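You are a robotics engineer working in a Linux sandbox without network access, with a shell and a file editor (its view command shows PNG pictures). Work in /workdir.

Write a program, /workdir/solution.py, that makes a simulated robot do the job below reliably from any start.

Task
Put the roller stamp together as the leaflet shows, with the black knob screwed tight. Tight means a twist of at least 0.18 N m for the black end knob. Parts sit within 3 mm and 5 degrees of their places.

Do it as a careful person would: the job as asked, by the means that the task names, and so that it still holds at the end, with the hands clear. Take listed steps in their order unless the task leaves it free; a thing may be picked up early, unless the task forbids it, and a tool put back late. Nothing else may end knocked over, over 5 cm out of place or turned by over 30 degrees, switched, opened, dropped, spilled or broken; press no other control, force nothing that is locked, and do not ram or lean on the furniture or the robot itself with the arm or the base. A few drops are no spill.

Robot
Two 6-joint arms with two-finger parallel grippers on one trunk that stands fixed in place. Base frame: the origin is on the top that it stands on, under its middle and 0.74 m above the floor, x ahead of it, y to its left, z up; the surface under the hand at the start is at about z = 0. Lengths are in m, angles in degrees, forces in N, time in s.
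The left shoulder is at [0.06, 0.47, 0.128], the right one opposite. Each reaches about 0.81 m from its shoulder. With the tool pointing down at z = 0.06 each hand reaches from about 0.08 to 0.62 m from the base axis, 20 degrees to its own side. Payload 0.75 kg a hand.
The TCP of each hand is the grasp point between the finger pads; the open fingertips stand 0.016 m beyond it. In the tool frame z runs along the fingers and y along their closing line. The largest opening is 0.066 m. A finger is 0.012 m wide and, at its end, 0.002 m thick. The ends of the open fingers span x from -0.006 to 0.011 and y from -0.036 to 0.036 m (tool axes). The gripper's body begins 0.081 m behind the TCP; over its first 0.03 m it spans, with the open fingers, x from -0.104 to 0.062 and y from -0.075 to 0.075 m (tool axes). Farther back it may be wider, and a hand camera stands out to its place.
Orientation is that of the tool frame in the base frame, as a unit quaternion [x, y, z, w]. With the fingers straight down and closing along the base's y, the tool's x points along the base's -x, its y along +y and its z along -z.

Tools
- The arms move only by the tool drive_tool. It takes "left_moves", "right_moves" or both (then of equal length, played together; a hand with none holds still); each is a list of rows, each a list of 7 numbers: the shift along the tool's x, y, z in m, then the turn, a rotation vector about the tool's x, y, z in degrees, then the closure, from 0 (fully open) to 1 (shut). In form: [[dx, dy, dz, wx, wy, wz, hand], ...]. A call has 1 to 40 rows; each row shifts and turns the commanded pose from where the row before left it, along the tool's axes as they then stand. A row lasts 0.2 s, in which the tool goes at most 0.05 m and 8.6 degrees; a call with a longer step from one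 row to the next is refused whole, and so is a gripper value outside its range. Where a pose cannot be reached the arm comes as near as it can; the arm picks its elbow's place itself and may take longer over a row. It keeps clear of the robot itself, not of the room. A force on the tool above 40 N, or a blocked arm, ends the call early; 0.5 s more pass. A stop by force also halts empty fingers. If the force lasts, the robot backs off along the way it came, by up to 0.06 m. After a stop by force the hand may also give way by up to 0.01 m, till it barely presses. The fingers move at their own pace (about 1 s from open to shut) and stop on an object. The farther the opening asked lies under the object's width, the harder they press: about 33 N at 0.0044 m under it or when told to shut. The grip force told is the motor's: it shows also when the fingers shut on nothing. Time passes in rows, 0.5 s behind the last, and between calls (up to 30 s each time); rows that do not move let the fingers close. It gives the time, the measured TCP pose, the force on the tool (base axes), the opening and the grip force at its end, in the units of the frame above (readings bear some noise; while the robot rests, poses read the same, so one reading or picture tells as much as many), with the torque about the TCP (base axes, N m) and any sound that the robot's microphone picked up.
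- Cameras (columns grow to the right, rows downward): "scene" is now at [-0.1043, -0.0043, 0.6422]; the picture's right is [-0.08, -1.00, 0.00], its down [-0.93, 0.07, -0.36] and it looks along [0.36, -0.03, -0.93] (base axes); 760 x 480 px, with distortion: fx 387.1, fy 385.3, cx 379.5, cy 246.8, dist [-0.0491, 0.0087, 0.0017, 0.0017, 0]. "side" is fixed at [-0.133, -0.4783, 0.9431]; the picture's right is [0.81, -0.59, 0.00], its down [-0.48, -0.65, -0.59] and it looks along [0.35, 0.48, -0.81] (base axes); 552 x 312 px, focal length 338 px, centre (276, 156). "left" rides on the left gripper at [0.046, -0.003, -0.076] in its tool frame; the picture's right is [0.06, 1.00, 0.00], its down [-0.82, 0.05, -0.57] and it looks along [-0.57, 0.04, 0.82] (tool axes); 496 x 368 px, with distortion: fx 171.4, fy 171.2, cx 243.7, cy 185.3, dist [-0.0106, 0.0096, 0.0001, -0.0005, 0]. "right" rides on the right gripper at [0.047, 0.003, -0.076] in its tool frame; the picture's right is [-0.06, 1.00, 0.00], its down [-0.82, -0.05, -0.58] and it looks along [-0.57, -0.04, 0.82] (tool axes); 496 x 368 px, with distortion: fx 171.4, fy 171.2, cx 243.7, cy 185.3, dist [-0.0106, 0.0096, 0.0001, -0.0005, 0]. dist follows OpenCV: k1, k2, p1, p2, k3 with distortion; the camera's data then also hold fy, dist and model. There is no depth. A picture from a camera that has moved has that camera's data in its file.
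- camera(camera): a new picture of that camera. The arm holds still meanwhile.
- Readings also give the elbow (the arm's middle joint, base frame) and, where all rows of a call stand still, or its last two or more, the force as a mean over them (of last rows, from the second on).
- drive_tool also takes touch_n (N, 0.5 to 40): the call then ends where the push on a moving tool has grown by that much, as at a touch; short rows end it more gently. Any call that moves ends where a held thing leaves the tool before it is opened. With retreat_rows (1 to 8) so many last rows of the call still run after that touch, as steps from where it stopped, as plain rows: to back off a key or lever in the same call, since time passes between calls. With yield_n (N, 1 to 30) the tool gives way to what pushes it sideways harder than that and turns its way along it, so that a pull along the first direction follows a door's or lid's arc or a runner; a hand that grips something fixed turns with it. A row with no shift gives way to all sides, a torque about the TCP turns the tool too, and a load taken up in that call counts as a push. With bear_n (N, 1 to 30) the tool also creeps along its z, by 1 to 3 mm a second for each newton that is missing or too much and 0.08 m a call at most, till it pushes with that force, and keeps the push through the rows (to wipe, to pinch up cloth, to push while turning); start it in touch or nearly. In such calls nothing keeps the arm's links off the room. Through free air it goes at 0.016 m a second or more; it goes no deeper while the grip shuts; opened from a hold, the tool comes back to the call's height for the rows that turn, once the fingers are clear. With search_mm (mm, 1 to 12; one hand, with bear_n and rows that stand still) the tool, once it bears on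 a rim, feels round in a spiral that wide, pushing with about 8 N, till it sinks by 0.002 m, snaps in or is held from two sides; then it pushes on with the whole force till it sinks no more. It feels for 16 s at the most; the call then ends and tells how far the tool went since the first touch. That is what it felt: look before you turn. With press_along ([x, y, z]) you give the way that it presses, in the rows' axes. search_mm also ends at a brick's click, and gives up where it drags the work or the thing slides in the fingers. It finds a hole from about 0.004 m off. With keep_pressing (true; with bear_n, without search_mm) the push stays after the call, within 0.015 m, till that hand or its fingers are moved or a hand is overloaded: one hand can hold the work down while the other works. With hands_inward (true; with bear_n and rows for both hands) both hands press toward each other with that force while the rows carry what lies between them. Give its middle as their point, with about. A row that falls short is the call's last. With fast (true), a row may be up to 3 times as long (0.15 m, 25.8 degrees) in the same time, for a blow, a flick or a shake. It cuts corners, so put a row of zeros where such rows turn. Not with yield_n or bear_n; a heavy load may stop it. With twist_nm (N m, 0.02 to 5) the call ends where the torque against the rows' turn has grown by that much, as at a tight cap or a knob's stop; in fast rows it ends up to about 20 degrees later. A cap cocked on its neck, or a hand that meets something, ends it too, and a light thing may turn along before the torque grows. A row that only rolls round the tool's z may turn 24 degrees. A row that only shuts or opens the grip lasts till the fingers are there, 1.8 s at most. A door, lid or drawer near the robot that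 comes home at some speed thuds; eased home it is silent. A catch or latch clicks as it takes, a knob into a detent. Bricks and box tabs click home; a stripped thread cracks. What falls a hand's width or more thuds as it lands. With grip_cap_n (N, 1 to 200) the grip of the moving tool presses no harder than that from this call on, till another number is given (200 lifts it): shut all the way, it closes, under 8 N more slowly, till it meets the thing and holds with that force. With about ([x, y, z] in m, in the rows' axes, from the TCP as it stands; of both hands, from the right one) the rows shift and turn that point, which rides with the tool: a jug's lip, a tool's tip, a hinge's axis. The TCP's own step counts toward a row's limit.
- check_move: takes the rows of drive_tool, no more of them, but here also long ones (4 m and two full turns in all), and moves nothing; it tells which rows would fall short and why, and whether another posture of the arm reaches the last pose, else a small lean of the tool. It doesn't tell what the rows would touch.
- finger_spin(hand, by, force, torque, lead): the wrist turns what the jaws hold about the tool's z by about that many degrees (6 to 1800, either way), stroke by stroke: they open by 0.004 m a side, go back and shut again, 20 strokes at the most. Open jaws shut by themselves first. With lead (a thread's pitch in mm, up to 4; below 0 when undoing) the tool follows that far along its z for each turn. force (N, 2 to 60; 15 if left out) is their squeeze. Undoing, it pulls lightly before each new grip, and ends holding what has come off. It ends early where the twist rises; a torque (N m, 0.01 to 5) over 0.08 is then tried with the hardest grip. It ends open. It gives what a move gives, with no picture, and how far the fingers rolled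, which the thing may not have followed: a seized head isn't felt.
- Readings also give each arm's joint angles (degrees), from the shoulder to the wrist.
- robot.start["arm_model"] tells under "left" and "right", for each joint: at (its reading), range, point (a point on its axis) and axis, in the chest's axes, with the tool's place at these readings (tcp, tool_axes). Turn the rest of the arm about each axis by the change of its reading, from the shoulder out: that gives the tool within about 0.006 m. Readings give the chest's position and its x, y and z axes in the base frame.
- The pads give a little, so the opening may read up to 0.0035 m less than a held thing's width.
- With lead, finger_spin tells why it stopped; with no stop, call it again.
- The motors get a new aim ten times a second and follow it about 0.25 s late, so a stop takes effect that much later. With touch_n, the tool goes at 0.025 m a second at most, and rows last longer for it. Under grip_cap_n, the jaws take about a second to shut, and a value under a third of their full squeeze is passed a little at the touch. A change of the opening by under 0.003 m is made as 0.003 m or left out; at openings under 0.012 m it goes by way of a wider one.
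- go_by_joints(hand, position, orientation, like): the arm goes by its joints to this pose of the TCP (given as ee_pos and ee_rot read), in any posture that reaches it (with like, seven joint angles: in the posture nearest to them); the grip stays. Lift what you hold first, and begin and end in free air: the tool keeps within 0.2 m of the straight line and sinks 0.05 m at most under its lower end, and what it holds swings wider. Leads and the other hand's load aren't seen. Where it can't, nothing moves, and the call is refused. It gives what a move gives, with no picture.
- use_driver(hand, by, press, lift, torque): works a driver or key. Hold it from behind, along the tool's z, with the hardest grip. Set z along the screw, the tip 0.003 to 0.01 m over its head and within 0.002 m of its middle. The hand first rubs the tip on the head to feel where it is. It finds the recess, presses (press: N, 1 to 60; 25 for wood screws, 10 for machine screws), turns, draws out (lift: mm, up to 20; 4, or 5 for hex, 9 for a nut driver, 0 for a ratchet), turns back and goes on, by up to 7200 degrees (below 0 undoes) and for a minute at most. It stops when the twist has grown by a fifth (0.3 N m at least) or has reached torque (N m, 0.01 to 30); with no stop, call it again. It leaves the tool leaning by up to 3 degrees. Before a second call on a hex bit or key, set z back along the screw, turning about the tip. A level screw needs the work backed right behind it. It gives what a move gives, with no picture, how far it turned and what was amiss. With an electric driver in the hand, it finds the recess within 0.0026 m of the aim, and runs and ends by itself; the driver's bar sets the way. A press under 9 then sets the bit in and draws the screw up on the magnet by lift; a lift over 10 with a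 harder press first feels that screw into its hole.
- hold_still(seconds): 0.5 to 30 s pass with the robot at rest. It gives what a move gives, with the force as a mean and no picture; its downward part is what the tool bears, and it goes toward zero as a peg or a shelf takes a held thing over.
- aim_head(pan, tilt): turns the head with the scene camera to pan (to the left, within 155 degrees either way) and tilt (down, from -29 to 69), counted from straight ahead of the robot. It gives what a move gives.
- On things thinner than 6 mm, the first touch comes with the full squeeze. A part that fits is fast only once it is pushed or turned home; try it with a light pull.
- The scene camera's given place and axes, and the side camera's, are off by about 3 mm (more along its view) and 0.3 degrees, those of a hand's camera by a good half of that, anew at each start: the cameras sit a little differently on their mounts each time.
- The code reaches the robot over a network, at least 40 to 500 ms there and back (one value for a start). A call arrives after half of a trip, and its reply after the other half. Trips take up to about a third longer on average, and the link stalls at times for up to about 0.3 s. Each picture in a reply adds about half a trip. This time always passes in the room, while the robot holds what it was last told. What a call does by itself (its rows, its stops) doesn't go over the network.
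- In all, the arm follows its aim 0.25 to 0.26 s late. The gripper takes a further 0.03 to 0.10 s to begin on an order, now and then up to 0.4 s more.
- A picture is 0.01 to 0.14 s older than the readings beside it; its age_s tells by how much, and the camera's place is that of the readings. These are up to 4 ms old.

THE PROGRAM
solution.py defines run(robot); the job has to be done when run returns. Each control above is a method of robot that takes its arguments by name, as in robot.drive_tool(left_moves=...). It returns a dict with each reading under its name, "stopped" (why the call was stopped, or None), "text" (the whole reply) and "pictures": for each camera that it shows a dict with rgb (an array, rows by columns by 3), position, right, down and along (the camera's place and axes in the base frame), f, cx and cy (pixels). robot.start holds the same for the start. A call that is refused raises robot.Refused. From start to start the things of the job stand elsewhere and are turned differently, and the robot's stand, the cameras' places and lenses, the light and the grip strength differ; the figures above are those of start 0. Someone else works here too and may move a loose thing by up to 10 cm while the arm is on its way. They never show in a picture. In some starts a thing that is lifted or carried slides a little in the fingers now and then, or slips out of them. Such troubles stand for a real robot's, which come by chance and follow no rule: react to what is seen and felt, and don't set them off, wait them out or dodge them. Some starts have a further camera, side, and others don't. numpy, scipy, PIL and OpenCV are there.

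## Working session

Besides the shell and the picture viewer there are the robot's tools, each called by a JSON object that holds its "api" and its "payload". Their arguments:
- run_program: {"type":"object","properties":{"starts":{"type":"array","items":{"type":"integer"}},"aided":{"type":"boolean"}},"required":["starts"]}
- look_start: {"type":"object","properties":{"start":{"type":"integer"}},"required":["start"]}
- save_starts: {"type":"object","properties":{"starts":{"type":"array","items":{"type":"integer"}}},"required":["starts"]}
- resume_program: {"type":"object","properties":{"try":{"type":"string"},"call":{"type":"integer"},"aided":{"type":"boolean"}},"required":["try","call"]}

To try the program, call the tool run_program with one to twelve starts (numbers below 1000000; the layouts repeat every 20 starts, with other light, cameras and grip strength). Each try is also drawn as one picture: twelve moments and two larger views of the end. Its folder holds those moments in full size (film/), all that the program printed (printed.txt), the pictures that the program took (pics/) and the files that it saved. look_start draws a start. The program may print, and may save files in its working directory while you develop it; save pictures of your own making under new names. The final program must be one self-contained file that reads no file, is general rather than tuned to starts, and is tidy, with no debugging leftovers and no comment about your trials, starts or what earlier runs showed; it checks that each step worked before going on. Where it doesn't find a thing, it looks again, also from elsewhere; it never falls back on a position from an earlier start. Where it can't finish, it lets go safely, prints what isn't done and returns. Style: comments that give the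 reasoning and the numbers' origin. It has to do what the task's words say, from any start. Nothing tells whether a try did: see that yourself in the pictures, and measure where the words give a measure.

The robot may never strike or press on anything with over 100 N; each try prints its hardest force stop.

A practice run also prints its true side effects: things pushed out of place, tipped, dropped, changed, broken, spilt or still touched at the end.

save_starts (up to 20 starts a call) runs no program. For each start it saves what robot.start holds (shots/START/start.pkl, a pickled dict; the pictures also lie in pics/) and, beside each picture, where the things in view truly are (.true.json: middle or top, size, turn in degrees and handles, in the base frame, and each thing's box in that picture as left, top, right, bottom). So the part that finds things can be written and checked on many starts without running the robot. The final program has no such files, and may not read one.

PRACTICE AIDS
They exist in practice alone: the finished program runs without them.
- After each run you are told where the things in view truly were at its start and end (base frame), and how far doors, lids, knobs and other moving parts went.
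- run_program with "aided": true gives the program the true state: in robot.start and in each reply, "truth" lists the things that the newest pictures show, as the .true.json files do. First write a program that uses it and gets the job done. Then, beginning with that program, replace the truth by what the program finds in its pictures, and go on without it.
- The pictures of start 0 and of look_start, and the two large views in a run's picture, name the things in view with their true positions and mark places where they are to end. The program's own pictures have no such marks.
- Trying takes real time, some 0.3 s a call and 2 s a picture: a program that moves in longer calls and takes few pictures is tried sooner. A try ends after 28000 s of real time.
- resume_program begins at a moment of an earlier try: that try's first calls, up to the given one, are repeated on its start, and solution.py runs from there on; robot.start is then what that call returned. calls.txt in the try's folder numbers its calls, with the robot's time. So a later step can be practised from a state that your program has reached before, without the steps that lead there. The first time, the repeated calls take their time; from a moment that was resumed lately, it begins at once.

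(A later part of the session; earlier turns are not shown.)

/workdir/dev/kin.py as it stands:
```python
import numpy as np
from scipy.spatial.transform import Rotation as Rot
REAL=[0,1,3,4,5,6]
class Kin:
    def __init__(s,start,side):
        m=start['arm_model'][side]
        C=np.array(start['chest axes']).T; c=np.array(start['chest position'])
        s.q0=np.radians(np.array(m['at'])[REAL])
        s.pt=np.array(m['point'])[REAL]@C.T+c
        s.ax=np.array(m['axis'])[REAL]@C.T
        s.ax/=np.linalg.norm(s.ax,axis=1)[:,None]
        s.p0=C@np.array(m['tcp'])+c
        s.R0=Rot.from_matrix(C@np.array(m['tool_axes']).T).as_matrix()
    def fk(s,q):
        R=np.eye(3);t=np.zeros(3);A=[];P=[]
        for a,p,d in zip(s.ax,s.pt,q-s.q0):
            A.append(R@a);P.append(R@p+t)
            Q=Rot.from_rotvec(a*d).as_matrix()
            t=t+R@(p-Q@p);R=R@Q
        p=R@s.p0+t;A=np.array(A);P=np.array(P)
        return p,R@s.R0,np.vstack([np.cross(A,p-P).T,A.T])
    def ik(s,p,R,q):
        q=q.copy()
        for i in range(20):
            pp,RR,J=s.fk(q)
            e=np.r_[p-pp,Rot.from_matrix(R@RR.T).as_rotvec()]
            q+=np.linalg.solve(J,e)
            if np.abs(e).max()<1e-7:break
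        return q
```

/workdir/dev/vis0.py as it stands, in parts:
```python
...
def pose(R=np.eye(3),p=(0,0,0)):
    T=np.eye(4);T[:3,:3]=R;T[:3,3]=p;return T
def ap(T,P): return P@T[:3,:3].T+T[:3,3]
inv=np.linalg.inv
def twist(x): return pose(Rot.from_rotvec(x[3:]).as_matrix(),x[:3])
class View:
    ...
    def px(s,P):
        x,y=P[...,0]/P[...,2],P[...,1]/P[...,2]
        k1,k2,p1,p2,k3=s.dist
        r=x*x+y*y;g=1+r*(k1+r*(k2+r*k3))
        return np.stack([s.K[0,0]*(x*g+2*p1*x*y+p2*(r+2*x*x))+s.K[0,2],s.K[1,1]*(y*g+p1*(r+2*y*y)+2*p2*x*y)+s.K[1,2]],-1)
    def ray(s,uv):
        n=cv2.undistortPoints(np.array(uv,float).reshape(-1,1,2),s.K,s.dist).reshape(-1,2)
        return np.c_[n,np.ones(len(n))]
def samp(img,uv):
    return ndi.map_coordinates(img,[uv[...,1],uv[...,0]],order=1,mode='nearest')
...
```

```bash
cd /workdir; cat > dev/backl.py <<'EOF'
import pickle,sys,json
sys.path.insert(0,'dev')
from vis0 import *
from kin import *
from scipy.optimize import least_squares
np.set_printoptions(precision=2, suppress=True, linewidth=160)
# track features between successive small-step pictures, compare with the motion predicted from the readings
def go(run,side,useml=True):
    log,ml,start=pickle.load(open(run+'/log.pkl','rb'))
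    Ts,g,B=pickle.load(open(run+'/fit.pkl','rb'))
    L=[l for l in log if l[0]=='step' and l[1]==side]
    bl=[(l,T) for l,T in zip([l for l in log if l[0]=='body'],Ts) if l[1]==side][-2 if useml else -1]
    E=B@inv(bl[1])@inv(View(bl[0][2]).T)
    K=Kin(start,side)
    v0=View(L[0][2]);g0=cv2.cvtColor(L[0][2]['rgb'],cv2.COLOR_RGB2GRAY)
    mask=np.zeros(g0.shape,np.uint8);mask[8:135,8:-8]=1;mask[135:,200:290]=1
    p0=cv2.goodFeaturesToTrack(g0,100,0.01,5,mask=mask)[:,0]
    C0=E@v0.T;r=v0.ray(p0)@C0[:3,:3].T
    red=samp(v0.rgb[...,0]-v0.rgb[...,1],p0)>12
    z=np.where(red,0.057,0.008)
    P=C0[:3,3]+r*((z-C0[2,3])/r[:,2])[:,None]
    ok0=(r[:,2]<-0.3)
    prev=None
    for l in L:
        v=View(l[2]);g1=cv2.cvtColor(l[2]['rgb'],cv2.COLOR_RGB2GRAY)
        g1=np.clip(g1*(g0.mean()/g1.mean()),0,255).astype(np.uint8)
        pr=v.px(ap(inv(E@v.T),P)).astype(np.float32)
        p1,s,e=cv2.calcOpticalFlowPyrLK(g0,g1,p0,pr.copy(),winSize=(11,11),maxLevel=0,flags=cv2.OPTFLOW_USE_INITIAL_FLOW)
        ok=ok0&(s[:,0]>0)
        tcp=np.array(l[3][side+'_ee_pos'])
        def D(x): return pose(p=tcp)@twist(np.r_[x[:3]/1000,np.radians(x[3:])])@pose(p=-tcp)
        f=least_squares(lambda x:np.r_[(v.px(ap(inv(D(x)@E@v.T),P[ok]))-p1[ok]).ravel(),x/[10,10,10,3,3,3]],np.zeros(6),loss='cauchy',f_scale=0.2)
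        q=np.array(l[3][side+'_joint angles'])[REAL];J=K.fk(np.radians(q))[2]
        print(side[0],'dq',None if prev is None else (q-prev).round(1),'err',f.x,'as joints',np.degrees(np.linalg.solve(J,np.r_[f.x[:3]/1000,np.radians(f.x[3:])])),ok.sum())
        prev=q
go('runs/005_start1','right');go('runs/005_start8','left')
go('runs/004_start13','right',False)
EOF
python3 dev/backl.py
```

```text
r dq None err [-0. -0.  0. -0. -0. -0.] as joints [ 0.  0. -0. -0.  0.  0.] 66
r dq [ 0.4  0.5 -1.4  0.2 -0.3  2.1] err [ 1.33 -1.73 -1.49  0.37  0.14 -0.23] as joints [-0.26 -0.55  1.22  0.21 -1.01 -0.07] 65
r dq [-0.2  0.   0.   0.1 -0.3 -1.5] err [ 0.74 -2.31 -0.72  0.43  0.65 -0.03] as joints [-0.41 -0.7   1.33  0.73 -0.94 -0.49] 66
r dq [ 0.  -1.1  1.8 -1.3 -0.4  0.7] err [ 0.53 -0.54 -0.16  0.24  0.44 -0.  ] as joints [-0.26 -0.21  0.38  0.48 -0.33 -0.33] 65
r dq [ 0.   0.3 -1.3  0.7  1.2 -0.6] err [ 1.93 -0.98 -1.27  0.6   1.28 -0.14] as joints [-0.78 -0.38  0.88  1.37 -0.86 -0.83] 66
r dq [-0.4  0.   1.1  0.9 -1.4  0.8] err [ 0.41 -0.43 -0.4   0.2   0.39 -0.1 ] as joints [-0.22 -0.16  0.35  0.43 -0.31 -0.2 ] 66
r dq [ 0.7  0.7 -1.2 -0.6  1.1  0. ] err [ 2.22 -1.25 -0.68  0.54  0.91 -0.09] as joints [-0.66 -0.46  0.91  0.99 -0.82 -0.73] 66
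r dq [ 0.   0.4 -2.  -0.2  2.4  0.3] err [ 2.75 -1.22 -1.81  0.77  1.51 -0.23] as joints [-0.97 -0.51  1.21  1.62 -1.2  -0.95] 64
l dq None err [ 0.  0.  0.  0.  0. -0.] as joints [-0.  0. -0.  0.  0. -0.] 78
l dq [ 0.  -0.6  0.7  0.1  0.  -0.5] err [-0.   -0.5   0.51 -0.03 -0.06  0.15] as joints [ 0.04  0.05 -0.18 -0.05  0.09  0.2 ] 78
l dq [-0.6 -0.5  0.6 -0.4  0.9  0. ] err [-1.28 -0.03  1.32  0.1  -0.03  0.26] as joints [ 0.17 -0.07 -0.15 -0.05  0.3   0.44] 78
l dq [ 0.  -0.1 -0.7  0.5 -0.5 -0.3] err [-1.48 -0.47 -1.8  -0.07 -0.48  0.34] as joints [ 0.36 -0.11  0.52 -0.45 -0.64  0.78] 78
l dq [ 0.2  0.   1.3 -0.7 -1.3  0.5] err [-0.82  0.02  2.26  0.06  0.19  0.13] as joints [ 0.02 -0.06 -0.34  0.17  0.52  0.12] 78
l dq [0.1 0.5 0.1 0.6 0.7 0. ] err [-0.13 -0.08  2.29 -0.04  0.22  0.23] as joints [-0.08 -0.07 -0.34  0.23  0.44  0.11] 78
l dq [-0.1 -0.4  0.   0.5  0.1  0.2] err [-0.67 -0.04  0.64  0.01  0.08  0.17] as joints [ 0.05 -0.04 -0.06  0.07  0.13  0.21] 78
l dq [ 0.  -0.5 -0.1 -0.3 -0.7  0.1] err [-1.23 -0.    0.91  0.19  0.1   0.18] as joints [ 0.12  0.04 -0.24  0.03  0.42  0.3 ] 78
r dq None err [ 0.  0.  0. -0.  0. -0.] as joints [-0.  0. -0.  0.  0. -0.] 95
r dq [-0.4  0.   0.   0.   0.  -0.1] err [-0.66  0.09 -0.45 -0.02 -0.24 -0.06] as joints [ 0.17 -0.05  0.17 -0.24 -0.17  0.27] 95
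r dq [-0.3  0.   0.   0.   0.1 -0.2] err [-0.75  0.1  -0.49 -0.07 -0.31 -0.1 ] as joints [ 0.21 -0.03  0.15 -0.31 -0.14  0.36] 95
r dq [ 0.   0.   0.   0.   0.  -0.1] err [-0.69  0.12 -0.54 -0.08 -0.31 -0.12] as joints [ 0.21 -0.01  0.13 -0.32 -0.13  0.38] 95
r dq [0.  0.  0.  0.  0.  0.1] err [-0.68  0.14 -0.77 -0.04 -0.36 -0.12] as joints [ 0.22 -0.04  0.22 -0.35 -0.24  0.4 ] 95
r dq [ 0.4  0.   0.3  0.  -0.2  0.3] err [-0.26  0.18  0.23 -0.06  0.02  0.02] as joints [ 0.04  0.06 -0.14 -0.    0.15  0.01] 95
r dq [ 0.3 -0.1  0.3  0.  -0.1  0.3] err [ 0.43  0.24  0.87 -0.06  0.3   0.03] as joints [-0.14  0.15 -0.42  0.27  0.41 -0.23] 95
r dq [ 0.3  0.   0.2  0.  -0.1  0.3] err [ 1.23 -0.52  1.54  0.04  0.69  0.15] as joints [-0.42  0.03 -0.35  0.67  0.47 -0.7 ] 94
r dq [ 0.4  0.   0.3  0.  -0.1  0.4] err [ 0.37  0.62  1.02 -0.07  0.37 -0.03] as joints [-0.16  0.24 -0.6   0.34  0.54 -0.19] 93
r dq [ 0.  -0.1  0.   0.   0.   0. ] err [ 0.3   0.24  0.78  0.03  0.27 -0.01] as joints [-0.13  0.07 -0.28  0.27  0.25 -0.18] 94
r dq [0. 0. 0. 0. 0. 0.] err [ 0.15  0.39  0.77  0.01  0.26 -0.01] as joints [-0.11  0.11 -0.33  0.25  0.29 -0.14] 93
r dq [-0.4  0.  -0.1  0.   0.2 -0.3] err [ 1.33 -0.53  1.79  0.02  0.69  0.13] as joints [-0.43  0.04 -0.41  0.66  0.55 -0.69] 95
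r dq [ 0.   0.  -0.9  0.   0.3  0. ] err [ 0.81 -0.32  0.06  0.08  0.17  0.03] as joints [-0.17 -0.04  0.05  0.19 -0.04 -0.23] 95
r dq [ 0.   0.3 -1.1  0.   0.5  0. ] err [ 0.55  0.06  0.03  0.13 -0.01  0.03] as joints [-0.07 -0.05  0.08  0.03 -0.16 -0.1 ] 95
r dq [ 0.   0.7 -1.   0.   0.4  0. ] err [ 0.91 -0.39  0.08  0.18  0.03  0.12] as joints [-0.14 -0.16  0.26  0.08 -0.27 -0.28] 95
r dq [ 0.   0.   0.1  0.  -0.3  0. ] err [ 0.53 -0.04 -0.04  0.17  0.02  0.11] as joints [-0.09 -0.1   0.17  0.07 -0.23 -0.21] 94
r dq [ 0.   0.   1.1  0.  -0.4  0. ] err [ 0.89 -0.17  0.26  0.12  0.27  0.07] as joints [-0.22 -0.02 -0.02  0.29 -0.   -0.34] 93
r dq [ 0.  -0.4  1.1  0.  -0.5 -0.1] err [0.65 0.07 0.32 0.02 0.35 0.06] as joints [-0.2   0.1  -0.24  0.34  0.21 -0.33] 93
r dq [ 0.  -0.6  1.   0.  -0.3  0. ] err [ 0.12  0.17  0.44 -0.02  0.28 -0.06] as joints [-0.11  0.1  -0.25  0.27  0.25 -0.1 ] 95
r dq [-0.2 -0.7  1.1  0.  -0.4 -0.2] err [ 0.04 -0.03  0.48 -0.03  0.19 -0.03] as joints [-0.07  0.04 -0.16  0.17  0.21 -0.09] 95
r dq [-0.2 -0.6  0.9  0.  -0.3 -0.1] err [-0.38 -0.02  0.1  -0.05  0.03 -0.04] as joints [ 0.04  0.01 -0.04  0.02  0.08  0.07] 95
r dq [0.  0.  0.  0.  0.1 0. ] err [-0.56  0.13  0.18 -0.06  0.07 -0.01] as joints [ 0.05  0.04 -0.11  0.05  0.14  0.04] 95
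r dq [ 0.   0.  -1.2  0.   0.5  0. ] err [-0.04  0.04  0.43 -0.    0.07 -0.08] as joints [-0.02  0.01 -0.09  0.07  0.11  0.05] 95
r dq [ 0.   0.3 -0.8  0.   0.3  0. ] err [ 0.32  0.18  0.1  -0.01 -0.   -0.09] as joints [-0.03  0.06 -0.12 -0.01  0.07  0.06] 95
r dq [ 0.   0.1 -0.6  0.   0.5  0. ] err [ 0.02 -0.01 -0.08 -0.02 -0.11 -0.05] as joints [ 0.04 -0.01  0.03 -0.11 -0.04  0.11] 95
r dq [ 0.   0.  -0.3  0.   0.5  0. ] err [ 0.19  0.28 -0.14  0.04 -0.18 -0.  ] as joints [ 0.05  0.    0.02 -0.16 -0.12  0.08] 95
r dq [ 0.   0.  -0.6  0.   0.6  0. ] err [ 0.27  0.05  0.41  0.08 -0.07 -0.09] as joints [-0.01 -0.06  0.02 -0.04 -0.06  0.09] 95
r dq [ 0.   0.   0.   0.  -0.4  0. ] err [-0.03 -0.07  0.16  0.05 -0.06 -0.04] as joints [ 0.02 -0.07  0.09 -0.05 -0.08  0.07] 95
r dq [ 0.   0.   0.   0.  -0.5  0. ] err [ 0.07 -0.01  0.02  0.1  -0.19 -0.04] as joints [ 0.05 -0.12  0.19 -0.16 -0.23  0.12] 95
r dq [ 0.   0.1  0.4  0.  -0.5  0. ] err [ 0.07 -0.04 -0.02  0.03 -0.14 -0.02] as joints [ 0.04 -0.06  0.1  -0.12 -0.12  0.08] 95
r dq [ 0.   0.   0.5  0.  -0.4  0. ] err [ 0.04  0.04  0.1  -0.04 -0.12 -0.03] as joints [ 0.05  0.01 -0.03 -0.13  0.03  0.1 ] 95
r dq [ 0.   0.2  0.2  0.  -0.5  0. ] err [-0.04 -0.12 -0.06 -0.03 -0.04  0.01] as joints [ 0.02 -0.01  0.03 -0.05 -0.01  0.02] 95
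r dq [ 0.   0.   0.6  0.  -0.6  0. ] err [ 0.12 -0.11  0.43 -0.02  0.1   0.01] as joints [-0.05  0.01 -0.1   0.09  0.14 -0.08] 95
r dq [0.  0.  0.  0.  0.4 0. ] err [0.04 0.02 0.01 0.02 0.02 0.01] as joints [-0.01 -0.    0.    0.02 -0.01 -0.03] 95
r dq [0.  0.  0.  0.  0.4 0. ] err [-0.    0.04 -0.23  0.01  0.01 -0.03] as joints [-0.    0.01  0.02  0.01 -0.04  0.02] 95
r dq [ 0.   0.  -0.3  0.   0.5  0. ] err [-0.02  0.02  0.03 -0.03  0.04 -0.04] as joints [-0.01  0.04 -0.07  0.03  0.08  0.03] 95
```

```bash
cd /workdir; ls -la . dev runs shots | head -120; cat dev/lib1.py
```

```text
.:
total 40
drwxr-xr-x  8 agent agent 4096 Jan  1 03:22 .
drwxr-xr-x 22 root  root  4096 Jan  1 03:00 ..
drwxr-xr-x  2 agent agent 4096 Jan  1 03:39 dev
drwxr-xr-x  2 agent agent 4096 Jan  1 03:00 pics
drwxr-xr-x  9 agent agent 4096 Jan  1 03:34 runs
drwxr-xr-x 22 agent agent 4096 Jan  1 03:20 shots
-rw-r--r--  1 agent agent 5990 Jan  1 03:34 solution.py
drwxr-xr-x  3 agent agent 4096 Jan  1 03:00 start0
drwxr-xr-x  2 agent agent 4096 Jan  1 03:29 tmp

dev:
total 60
drwxr-xr-x 2 agent agent 4096 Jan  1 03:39 .
drwxr-xr-x 8 agent agent 4096 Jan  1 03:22 ..
-rw-r--r-- 1 agent agent 2063 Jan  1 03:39 backl.py
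-rw-r--r-- 1 agent agent 1518 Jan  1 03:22 e1.py
-rw-r--r-- 1 agent agent 2467 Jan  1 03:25 e2.py
-rw-r--r-- 1 agent agent 2265 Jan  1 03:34 e3.py
-rw-r--r-- 1 agent agent 4541 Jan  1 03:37 fitbody.py
-rw-r--r-- 1 agent agent 3524 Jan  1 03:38 fitkin.py
-rw-r--r-- 1 agent agent 1080 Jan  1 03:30 fitplay.py
-rw-r--r-- 1 agent agent 1127 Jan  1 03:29 kin.py
-rw-r--r-- 1 agent agent 1412 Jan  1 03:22 lib0.py
-rw-r--r-- 1 agent agent 3725 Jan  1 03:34 lib1.py
-rw-r--r-- 1 agent agent 1063 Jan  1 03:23 mont.py
-rw-r--r-- 1 agent agent 3589 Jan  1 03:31 vis0.py

runs:
total 36
drwxr-xr-x 9 agent agent 4096 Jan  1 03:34 .
drwxr-xr-x 8 agent agent 4096 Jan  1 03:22 ..
drwxr-xr-x 3 agent agent 4096 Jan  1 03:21 002_start3
drwxr-xr-x 4 agent agent 4096 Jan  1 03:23 003_start5
drwxr-xr-x 4 agent agent 4096 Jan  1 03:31 004_start13
drwxr-xr-x 4 agent agent 4096 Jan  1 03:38 005_start1
drwxr-xr-x 4 agent agent 4096 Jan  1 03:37 005_start6
drwxr-xr-x 4 agent agent 4096 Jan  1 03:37 005_start8
drwxr-xr-x 4 agent agent 4096 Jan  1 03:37 005_start9

shots:
total 88
drwxr-xr-x 22 agent agent 4096 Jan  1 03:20 .
drwxr-xr-x  8 agent agent 4096 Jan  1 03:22 ..
drwxr-xr-x  3 agent agent 4096 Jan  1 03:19 0
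drwxr-xr-x  3 agent agent 4096 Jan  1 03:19 1
drwxr-xr-x  3 agent agent 4096 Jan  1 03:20 10
drwxr-xr-x  3 agent agent 4096 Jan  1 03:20 11
drwxr-xr-x  3 agent agent 4096 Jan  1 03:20 12
drwxr-xr-x  3 agent agent 4096 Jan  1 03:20 13
drwxr-xr-x  3 agent agent 4096 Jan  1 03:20 14
drwxr-xr-x  3 agent agent 4096 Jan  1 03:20 15
drwxr-xr-x  3 agent agent 4096 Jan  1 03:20 16
drwxr-xr-x  3 agent agent 4096 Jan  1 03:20 17
drwxr-xr-x  3 agent agent 4096 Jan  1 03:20 18
drwxr-xr-x  3 agent agent 4096 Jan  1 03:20 19
drwxr-xr-x  3 agent agent 4096 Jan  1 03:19 2
drwxr-xr-x  3 agent agent 4096 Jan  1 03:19 3
drwxr-xr-x  3 agent agent 4096 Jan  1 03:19 4
drwxr-xr-x  3 agent agent 4096 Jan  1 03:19 5
drwxr-xr-x  3 agent agent 4096 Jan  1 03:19 6
drwxr-xr-x  3 agent agent 4096 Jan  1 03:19 7
drwxr-xr-x  3 agent agent 4096 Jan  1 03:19 8
drwxr-xr-x  3 agent agent 4096 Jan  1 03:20 9
import numpy as np, cv2, pickle, time
from scipy.spatial.transform import Rotation as Rot
np.set_printoptions(precision=2, suppress=True, linewidth=160)
inv=np.linalg.inv
def pose(R=np.eye(3),p=(0,0,0)):
    T=np.eye(4);T[:3,:3]=R;T[:3,3]=p;return T
def down(yaw, lean=0.0):
    return Rot.from_euler('z', yaw, degrees=True).as_matrix() @ np.diag([-1.0, 1.0, -1.0]) @ Rot.from_euler('y', lean, degrees=True).as_matrix()
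def rotvec(R): return Rot.from_matrix(R).as_rotvec()
def rotmat(v): return cv2.Rodrigues(np.asarray(v,float))[0]
REAL=[0,1,3,4,5,6]
class Arm:
    def __init__(s,robot,side):
        s.r,s.side=robot,side
        st=robot.start;m=st['arm_model'][side]
        C=np.array(st['chest axes']).T; c=np.array(st['chest position'])
        s.q0=np.radians(np.array(m['at'])[REAL])
        s.pt=np.array(m['point'])[REAL]@C.T+c
        s.ax=np.array(m['axis'])[REAL]@C.T
        s.ax/=np.linalg.norm(s.ax,axis=1)[:,None]
        s.T0=pose(Rot.from_matrix(C@np.array(m['tool_axes']).T).as_matrix(),C@np.array(m['tcp'])+c)
        s.band=np.radians([0.25,0.55,0.4,0.25,0.15,0.35])
        s.lag=np.zeros(6); s.grip=0.0; s.log=[]
        s.read(st)
    def read(s,r):
        s.last=r
        s.T=pose(Rot.from_quat(r[s.side+'_ee_rot']).as_matrix(),r[s.side+'_ee_pos'])
        q=np.radians(np.array(r[s.side+'_joint angles'])[REAL])
        T,J=s.fk(q,True)
        W=np.r_[[1/0.00005]*3,[1/0.0007]*3]
        e=np.r_[s.T[:3,3]-T[:3,3],rotvec(s.T[:3,:3]@T[:3,:3].T)]
        s.q=q+np.linalg.lstsq(np.vstack([J*W[:,None],np.eye(6)/0.0005]),np.r_[e*W,np.zeros(6)],rcond=None)[0]
        s.T=s.fk(s.q)
    def fk(s,q,jac=False):
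        R=np.eye(3);t=np.zeros(3);A=[];P=[]
        for a,p,d in zip(s.ax,s.pt,q-s.q0):
            A.append(R@a);P.append(R@p+t)
            Q=rotmat(a*d)
            t=t+R@(p-Q@p);R=R@Q
        T=pose(R,t)@s.T0
        if not jac: return T
        A=np.array(A)
        return T,np.vstack([np.cross(A,T[:3,3]-np.array(P)).T,A.T])
    def ik(s,G,q):
        q=q.copy()
        for i in range(30):
            T,J=s.fk(q,True)
            e=np.r_[G[:3,3]-T[:3,3],rotvec(G[:3,:3]@T[:3,:3].T)]
            if np.abs(e).max()<1e-6: return q
            q+=np.clip(np.linalg.solve(J.T@J+1e-6*np.eye(6),J.T@e),-0.3,0.3)
        return None
    def move(s,G,step=0.03,astep=7.0,still=0,**k):
        A=s.T;rv=rotvec(A[:3,:3].T@G[:3,:3])
        n=int(max(1,np.ceil(np.linalg.norm(G[:3,3]-A[:3,3])/step),np.ceil(np.degrees(np.linalg.norm(rv))/astep)))
        q=s.q;lag=s.lag.copy();aim=s.fk(q+lag);rows=[];qa0=q+lag
        for i in range(1,n+1):
            q1=s.ik(pose(A[:3,:3]@rotmat(rv*i/n),A[:3,3]+(G[:3,3]-A[:3,3])*i/n),q)
            if q1 is None: print('unreachable');return False
            lag=np.clip(lag+(q1-q)*20,-s.band,s.band);q=q1
            nxt=s.fk(q+lag);D=inv(aim)@nxt;aim=nxt
            w=np.degrees(rotvec(D[:3,:3]))
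            if np.linalg.norm(w)>8.5 or np.linalg.norm(D[:3,3])>0.049:
                H=rotmat(np.radians(w)/2)
                rows+=[[*D[:3,3]/2,*w/2,s.grip],[*(H.T@D[:3,3]/2),*w/2,s.grip]]
            else: rows.append([*D[:3,3],*w,s.grip])
        rows+=[[0]*6+[s.grip]]*still
        qb=s.q
        for i in range(0,len(rows),40):
            r=s.r.drive_tool(**{s.side+'_moves':[[float(v) for v in r] for r in rows[i:i+40]]},**k)
        s.read(r)
        s.log.append(dict(qb=qb,qg=q,q=s.q,da=q+lag-qa0,lag0=s.lag,lag1=lag,G=G,T=s.T,F=r[s.side+'_ft_force'],M=r[s.side+'_torque']))
        s.lag=np.clip(q+lag-s.q,-s.band,s.band)
        if r['stopped']: print('STOP',r['stopped'])
        return True
    def fingers(s,g,rows=1,**k):
        s.grip=g
        r=s.r.drive_tool(**{s.side+'_moves':[[0,0,0,0,0,0,g]]*rows},**k);s.read(r);return r
```

```bash
cd /workdir; cat dev/vis0.py dev/e3.py dev/fitkin.py dev/mont.py
```

```text
import numpy as np, cv2
from scipy.spatial.transform import Rotation as Rot
from scipy import ndimage as ndi
def pose(R=np.eye(3),p=(0,0,0)):
    T=np.eye(4);T[:3,:3]=R;T[:3,3]=p;return T
def ap(T,P): return P@T[:3,:3].T+T[:3,3]
inv=np.linalg.inv
def twist(x): return pose(Rot.from_rotvec(x[3:]).as_matrix(),x[:3])
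class View:
    def __init__(s,pic):
        s.rgb=pic['rgb'].astype(np.float32)
        s.T=pose(Rot.from_matrix(np.array([pic['right'],pic['down'],pic['along']]).T).as_matrix(),pic['position'])
        s.K=np.array([[pic['f'],0,pic['cx']],[0,pic.get('fy',pic['f']),pic['cy']],[0,0,1.]])
        s.dist=np.array(pic.get('dist',np.zeros(5)),float)
    def px(s,P):
        x,y=P[...,0]/P[...,2],P[...,1]/P[...,2]
        k1,k2,p1,p2,k3=s.dist
        r=x*x+y*y;g=1+r*(k1+r*(k2+r*k3))
        return np.stack([s.K[0,0]*(x*g+2*p1*x*y+p2*(r+2*x*x))+s.K[0,2],s.K[1,1]*(y*g+p1*(r+2*y*y)+2*p2*x*y)+s.K[1,2]],-1)
    def ray(s,uv):
        n=cv2.undistortPoints(np.array(uv,float).reshape(-1,1,2),s.K,s.dist).reshape(-1,2)
        return np.c_[n,np.ones(len(n))]
def samp(img,uv):
    return ndi.map_coordinates(img,[uv[...,1],uv[...,0]],order=1,mode='nearest')
def prism(outline,z0,z1,bev):
    """outline: list of (cx,cy,r,a0,a1) arcs"""
    P=[]
    for t in np.radians([0,30,60,90]):
        for cx,cy,r,a0,a1 in outline:
            a=np.radians(np.linspace(a0,a1,max(2,int(abs(a1-a0)/9)+1)))
            rr=r-bev*(1-np.cos(t))
            for z in (z0+bev*(1-np.sin(t)),z1-bev*(1-np.sin(t))):
                P.append(np.c_[cx+rr*np.cos(a),cy+rr*np.sin(a),np.full(len(a),z)])
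    return np.vstack(P)
def outline(v,T,solids,step=2.0,hide=()):
    """returns list of (solid idx, i, j, t), normals"""
    hulls=[];out=[]
    for S in list(solids)+list(hide):
        C=ap(T,S);n=(C[:,:2]/C[:,2:]*v.K[0,0]).astype(np.float32)
        idx=cv2.convexHull(n,returnPoints=False)[:,0]
        hulls.append((idx,n[idx],C))
    for k,(idx,h,C) in enumerate(hulls[:len(solids)]):
        d=np.roll(h,-1,0)-h;L=np.linalg.norm(d,axis=1);cs=np.r_[0,np.cumsum(L)]
        s=np.arange(0,cs[-1],step);e=np.searchsorted(cs,s,side='right')-1
        t=(s-cs[e])/L[e];pt=h[e]+t[:,None]*d[e]
        nn=np.c_[d[e,1],-d[e,0]]/L[e][:,None]
        i,j=idx[e],np.roll(idx,-1)[e]
        w=t/C[j,2]/(t/C[j,2]+(1-t)/C[i,2])
        keep=np.ones(len(s),bool)
        for m,(_,g,_) in enumerate(hulls):
            if m!=k:
                dist=np.array([cv2.pointPolygonTest(g,(float(a),float(b)),True) for a,b in pt+(2.5*nn if m<len(solids) else 0)])
                keep&=dist<(-0.0 if m<len(solids) else -3)
        out.append(np.c_[np.full(len(s),k),i,j,w,nn][keep])
    return np.vstack(out)
def pts_of(solids,O):
    P=np.zeros((len(O),3))
    for k,S in enumerate(solids):
        m=O[:,0]==k
        P[m]=S[O[m,1].astype(int)]*(1-O[m,3:4])+S[O[m,2].astype(int)]*O[m,3:4]
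    return P
def find_edge(sig,uv,n,half,sign=-1):
    t=np.arange(-half-2,half+2.01,0.25)
    prof=ndi.map_coordinates(sig,[uv[:,1:2]+t*n[:,1:2],uv[:,0:1]+t*n[:,0:1]],order=3,prefilter=False,mode='nearest')
    g=ndi.gaussian_filter1d(prof,2,axis=1,order=1,mode='nearest')*4
    g=np.abs(g) if sign==0 else g*sign
    k=np.argmax(g[:,8:-8]*np.exp(-0.5*(t[8:-8]/(1.5*half))**2),axis=1)+8
    r=np.arange(len(k))
    for _ in range(3):
        k=np.clip(k+(g[r,k+1]>g[r,k])*1-(g[r,k-1]>g[r,k])*1,2,len(t)-3)
    a,b,c=g[r,k-1],g[r,k],g[r,k+1]
    off=t[k]+0.25*np.clip(0.5*(a-c)/np.minimum(a-2*b+c,-1e-6),-1,1)
    H,W=sig.shape
    q=uv+off[:,None]*n
    ok=(q[:,0]>3)&(q[:,0]<W-4)&(q[:,1]>3)&(q[:,1]<H-4)
    return q,b*ok
def run(robot):
    log=[]
    T={}
    for t in robot.start['truth']: T.setdefault(t['name'],[]).append(t)
    b=np.array(T['roller stamp body'][0]['centre']); yaw=T['roller stamp body'][0]['yaw']
    u=np.array([np.cos(np.radians(yaw)),np.sin(np.radians(yaw)),0])
    ax=b+0.046*u
    rng=np.random.default_rng(1)
    arms={}
    for side in ['left','right']:
        a=arms[side]=Arm(robot,side)
        sg=1 if side=='right' else -1
        def go(p,R,**k): return a.move(pose(R,p),**k)
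        def snap(tag):
            r=robot.camera(camera=side)
            log.append((tag,side,r['pictures'][side],{k:v for k,v in a.last.items() if k not in('pictures','text','truth')}))
        def view(tag,t,yw,lean,dist,ang=15):
            R=down(yw,lean)
            d=np.array([-np.sin(np.radians(ang)),0,np.cos(np.radians(ang))])
            p=t-R@(np.array([0.046,0,-0.076])+dist*d)
            if go(p,R): snap(tag)
        go([0.2,-0.15*sg,0.2],down(45*sg))
        top=b+[0,0,0.015]
        for yw,lean in ((0,0),(50,0),(100,0),(150,0),(120,-20),(80,-30),(40,-30),(0,-30),(0,10),(120,10)):
            view('body',top,yw*sg,lean,0.15,10)
        for yw in (140,70,0):
            go([ax[0],ax[1],0.10],down(yw*sg)); snap('body')
        go([ax[0],ax[1],0.11],down(70*sg))
        for i in range(14):
            go(np.array([ax[0],ax[1],0.11])+rng.normal(size=3)*0.003,down(70*sg)@rotmat(rng.normal(size=3)*0.01))
            if i>5: snap('step')
        go([0.2,-0.15*sg,0.16],down(45*sg))
        names=['black end knob','side plate','white spacer'] if side=='right' else ['teal dot wheel','yellow star wheel','pink heart wheel']
        c=np.array(T['spacer board' if side=='right' else 'wheel board'][0]['centre'])
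        for yw in (0,50,100):
            view('board',c,yw*sg,0,0.24,12)
        for n in names:
            for t in T[n]:
                c=np.array(t['centre'])
                go([c[0],c[1],0.1],down(20*sg)); snap(n)
                go([c[0],c[1],0.055],down(20*sg)); snap(n)
                view(n,c,90*sg,0,0.125,5)
                go([c[0],c[1],0.1],down(45*sg))
        go([0.25,-0.4*sg,0.2],down(0))
    pickle.dump((log,{k:a.log for k,a in arms.items()},{k:v for k,v in robot.start.items() if k!='pictures'}),open('log.pkl','wb'))
import pickle,sys,json
sys.path.insert(0,'dev')
from vis0 import *
from kin import *
from mont import mont
from scipy.optimize import least_squares
np.set_printoptions(precision=2, suppress=True, linewidth=160)
for st in map(int,sys.argv[1:]):
    run=f'runs/005_start{st}'
    log,ml,start=pickle.load(open(run+'/log.pkl','rb'))
    Ts,g,B=pickle.load(open(run+'/fit.pkl','rb'))
    truth={t['name']:t for t in start['truth']}
    obs={'left':[],'right':[]}
    for l,T in zip([l for l in log if l[0]=='body'],Ts): obs[l[1]].append((l,0,T))
    ims=[];BD={}
    for l in log:
        if l[0] in('body','step'): continue
        t=truth['spacer board' if l[1]=='right' else 'wheel board']
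        Bd=BD[l[1]]=pose(Rot.from_euler('z',t['yaw'],degrees=True).as_matrix(),[*t['centre'][:2],0.009])
        v=View(l[2]);im=v.rgb
        sig=np.log(im[...,0]+10)
        s=np.linspace(-0.08,0.08,40);h=0.085;o=np.ones(40)
        P=np.vstack([np.c_[s,h*o,0*o],np.c_[s,-h*o,0*o],np.c_[h*o,s,0*o],np.c_[-h*o,s,0*o]])
        N=np.repeat([[0,1,0],[0,-1,0],[1,0,0],[-1,0,0]],40,0);Tn=np.cross(N,[0,0,1])
        k=[o_ for o_ in obs[l[1]] if o_[1]==0][-1]
        E=B@inv(k[2])@inv(View(k[0][2]).T); tcp=np.array(l[3][l[1]+'_ee_pos'])
        Ec=pose(p=tcp)@pose(E[:3,:3])@pose(p=-tcp)
        T=inv(Ec@v.T)@Bd;T0=T.copy()
        green=(im[...,1]-im[...,0])/(im.sum(2)+20)
        dark=cv2.dilate((v.rgb.max(2)<40).astype(np.uint8),np.ones((7,7)))
        for half in (20,12,6,4,2,2):
            uv=v.px(ap(T,P));d=v.px(ap(T,P+1e-3*Tn))-uv;n=np.c_[d[:,1],-d[:,0]];n/=np.linalg.norm(n,axis=1)[:,None]
            n*=np.sign(((v.px(ap(T,P+1e-3*N))-uv)*n).sum(1))[:,None]
            q,sg=find_edge(green,uv,n,half,-1) if half>3 else find_edge(im[...,0]-im[...,2]*0.8,uv,n,half,1)
            ok=(sg>(0.01 if half>3 else 5))&(samp(dark,q)==0)&(ap(T,P)[:,2]>0.03)&(uv[:,1]<170)
            def pr(x):
                D=twist(x)@T@inv(T0); return np.r_[D[:3,3]/0.01,Rot.from_matrix(D[:3,:3]).as_rotvec()/0.05]*half/4
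            f=least_squares(lambda x:np.r_[((v.px(ap(twist(x)@T,P[ok]))-q[ok])*n[ok]).sum(1),pr(x)],np.zeros(6),loss='cauchy',f_scale=half/4,x_scale=[1e-3]*3+[1e-2]*3)
            T=twist(f.x)@T
        sides=(ok.reshape(4,40).sum(1)>8).sum()
        if sides>=3 and np.median(np.abs(f.fun))<0.15 and (sides==4 or ok.sum()>70):
            obs[l[1]].append((l,1,T))
    for side in obs:
        K=Kin(start,side)
        def res(x,show=False):
            R=[]
            for l,k,T in obs[side]:
                q=np.radians(np.array(l[3][side+'_joint angles'])[REAL])
                p0,R0,J=K.fk(q);p1,R1,_=K.fk(q+np.radians(x[:6]+x[12:18]*J[2]))
                Tc=pose(R1,p1)@inv(pose(R0,p0))@View(l[2]).T@twist(np.r_[x[6:9]/1000,np.radians(x[9:12])])
                O=(B,BD[side])[k]@twist(np.r_[x[18+3*k:20+3*k]/1000,0,0,0,np.radians(x[20+3*k])])
                D=Tc@T@inv(O)
                c=O[:3,3]+[0,0,0.05*(k==0)]
                e=np.r_[(ap(D,c)-c)*1000,Rot.from_matrix(D[:3,:3]).as_rotvec(degrees=True)]
                if show: print('  ',k,np.degrees(q).round(0),e)
                R.append(e/[1,1,1,.5,.5,.5] if k==0 else e/[1,1,1,.2,.2,.2])
            return np.r_[np.ravel(R),x[:6]/3,x[6:9]/1.5,x[9:12]/0.2,x[12:18]/2,x[18:]/0.5]
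        f=least_squares(res,np.zeros(24),loss='soft_l1')
        print(st,side,'off',f.x[:6],'mount',f.x[6:12],'sag',f.x[12:18],'obj',f.x[18:])
        if st==1: res(f.x,True)
        else: print('   mad',np.median(np.abs(f.fun[:-24].reshape(-1,6)),0),len(obs[side]))
import sys, cv2, numpy as np
def mont(files, out, cols=3, scale=1.0, crop=None):
    ims=[]
    for f in files:
        im=cv2.imread(f) if isinstance(f,str) else f
        if crop: im=im[crop[1]:crop[3],crop[0]:crop[2]]
        im=cv2.resize(im,None,fx=scale,fy=scale,interpolation=cv2.INTER_CUBIC if scale>1 else cv2.INTER_AREA)
        if isinstance(f,str): cv2.putText(im,f.split('/')[-1][:-4],(3,12),0,0.4,(255,0,255),1)
        ims.append(im)
    h=max(i.shape[0] for i in ims); w=max(i.shape[1] for i in ims)
    rows=(len(ims)+cols-1)//cols
    M=np.zeros((rows*h,cols*w,3),np.uint8)
    for k,i in enumerate(ims): M[k//cols*h:k//cols*h+i.shape[0],k%cols*w:k%cols*w+i.shape[1]]=i
    cv2.imwrite(out,M)
if __name__=='__main__':
    import argparse
    ap=argparse.ArgumentParser(); ap.add_argument('files',nargs='+'); ap.add_argument('-o',default='/workdir/tmp/a.png'); ap.add_argument('-c',type=int,default=3); ap.add_argument('-s',type=float,default=1); ap.add_argument('--crop',type=int,nargs=4)
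    a=ap.parse_args(); mont(a.files,a.o,a.c,a.s,a.crop)
```

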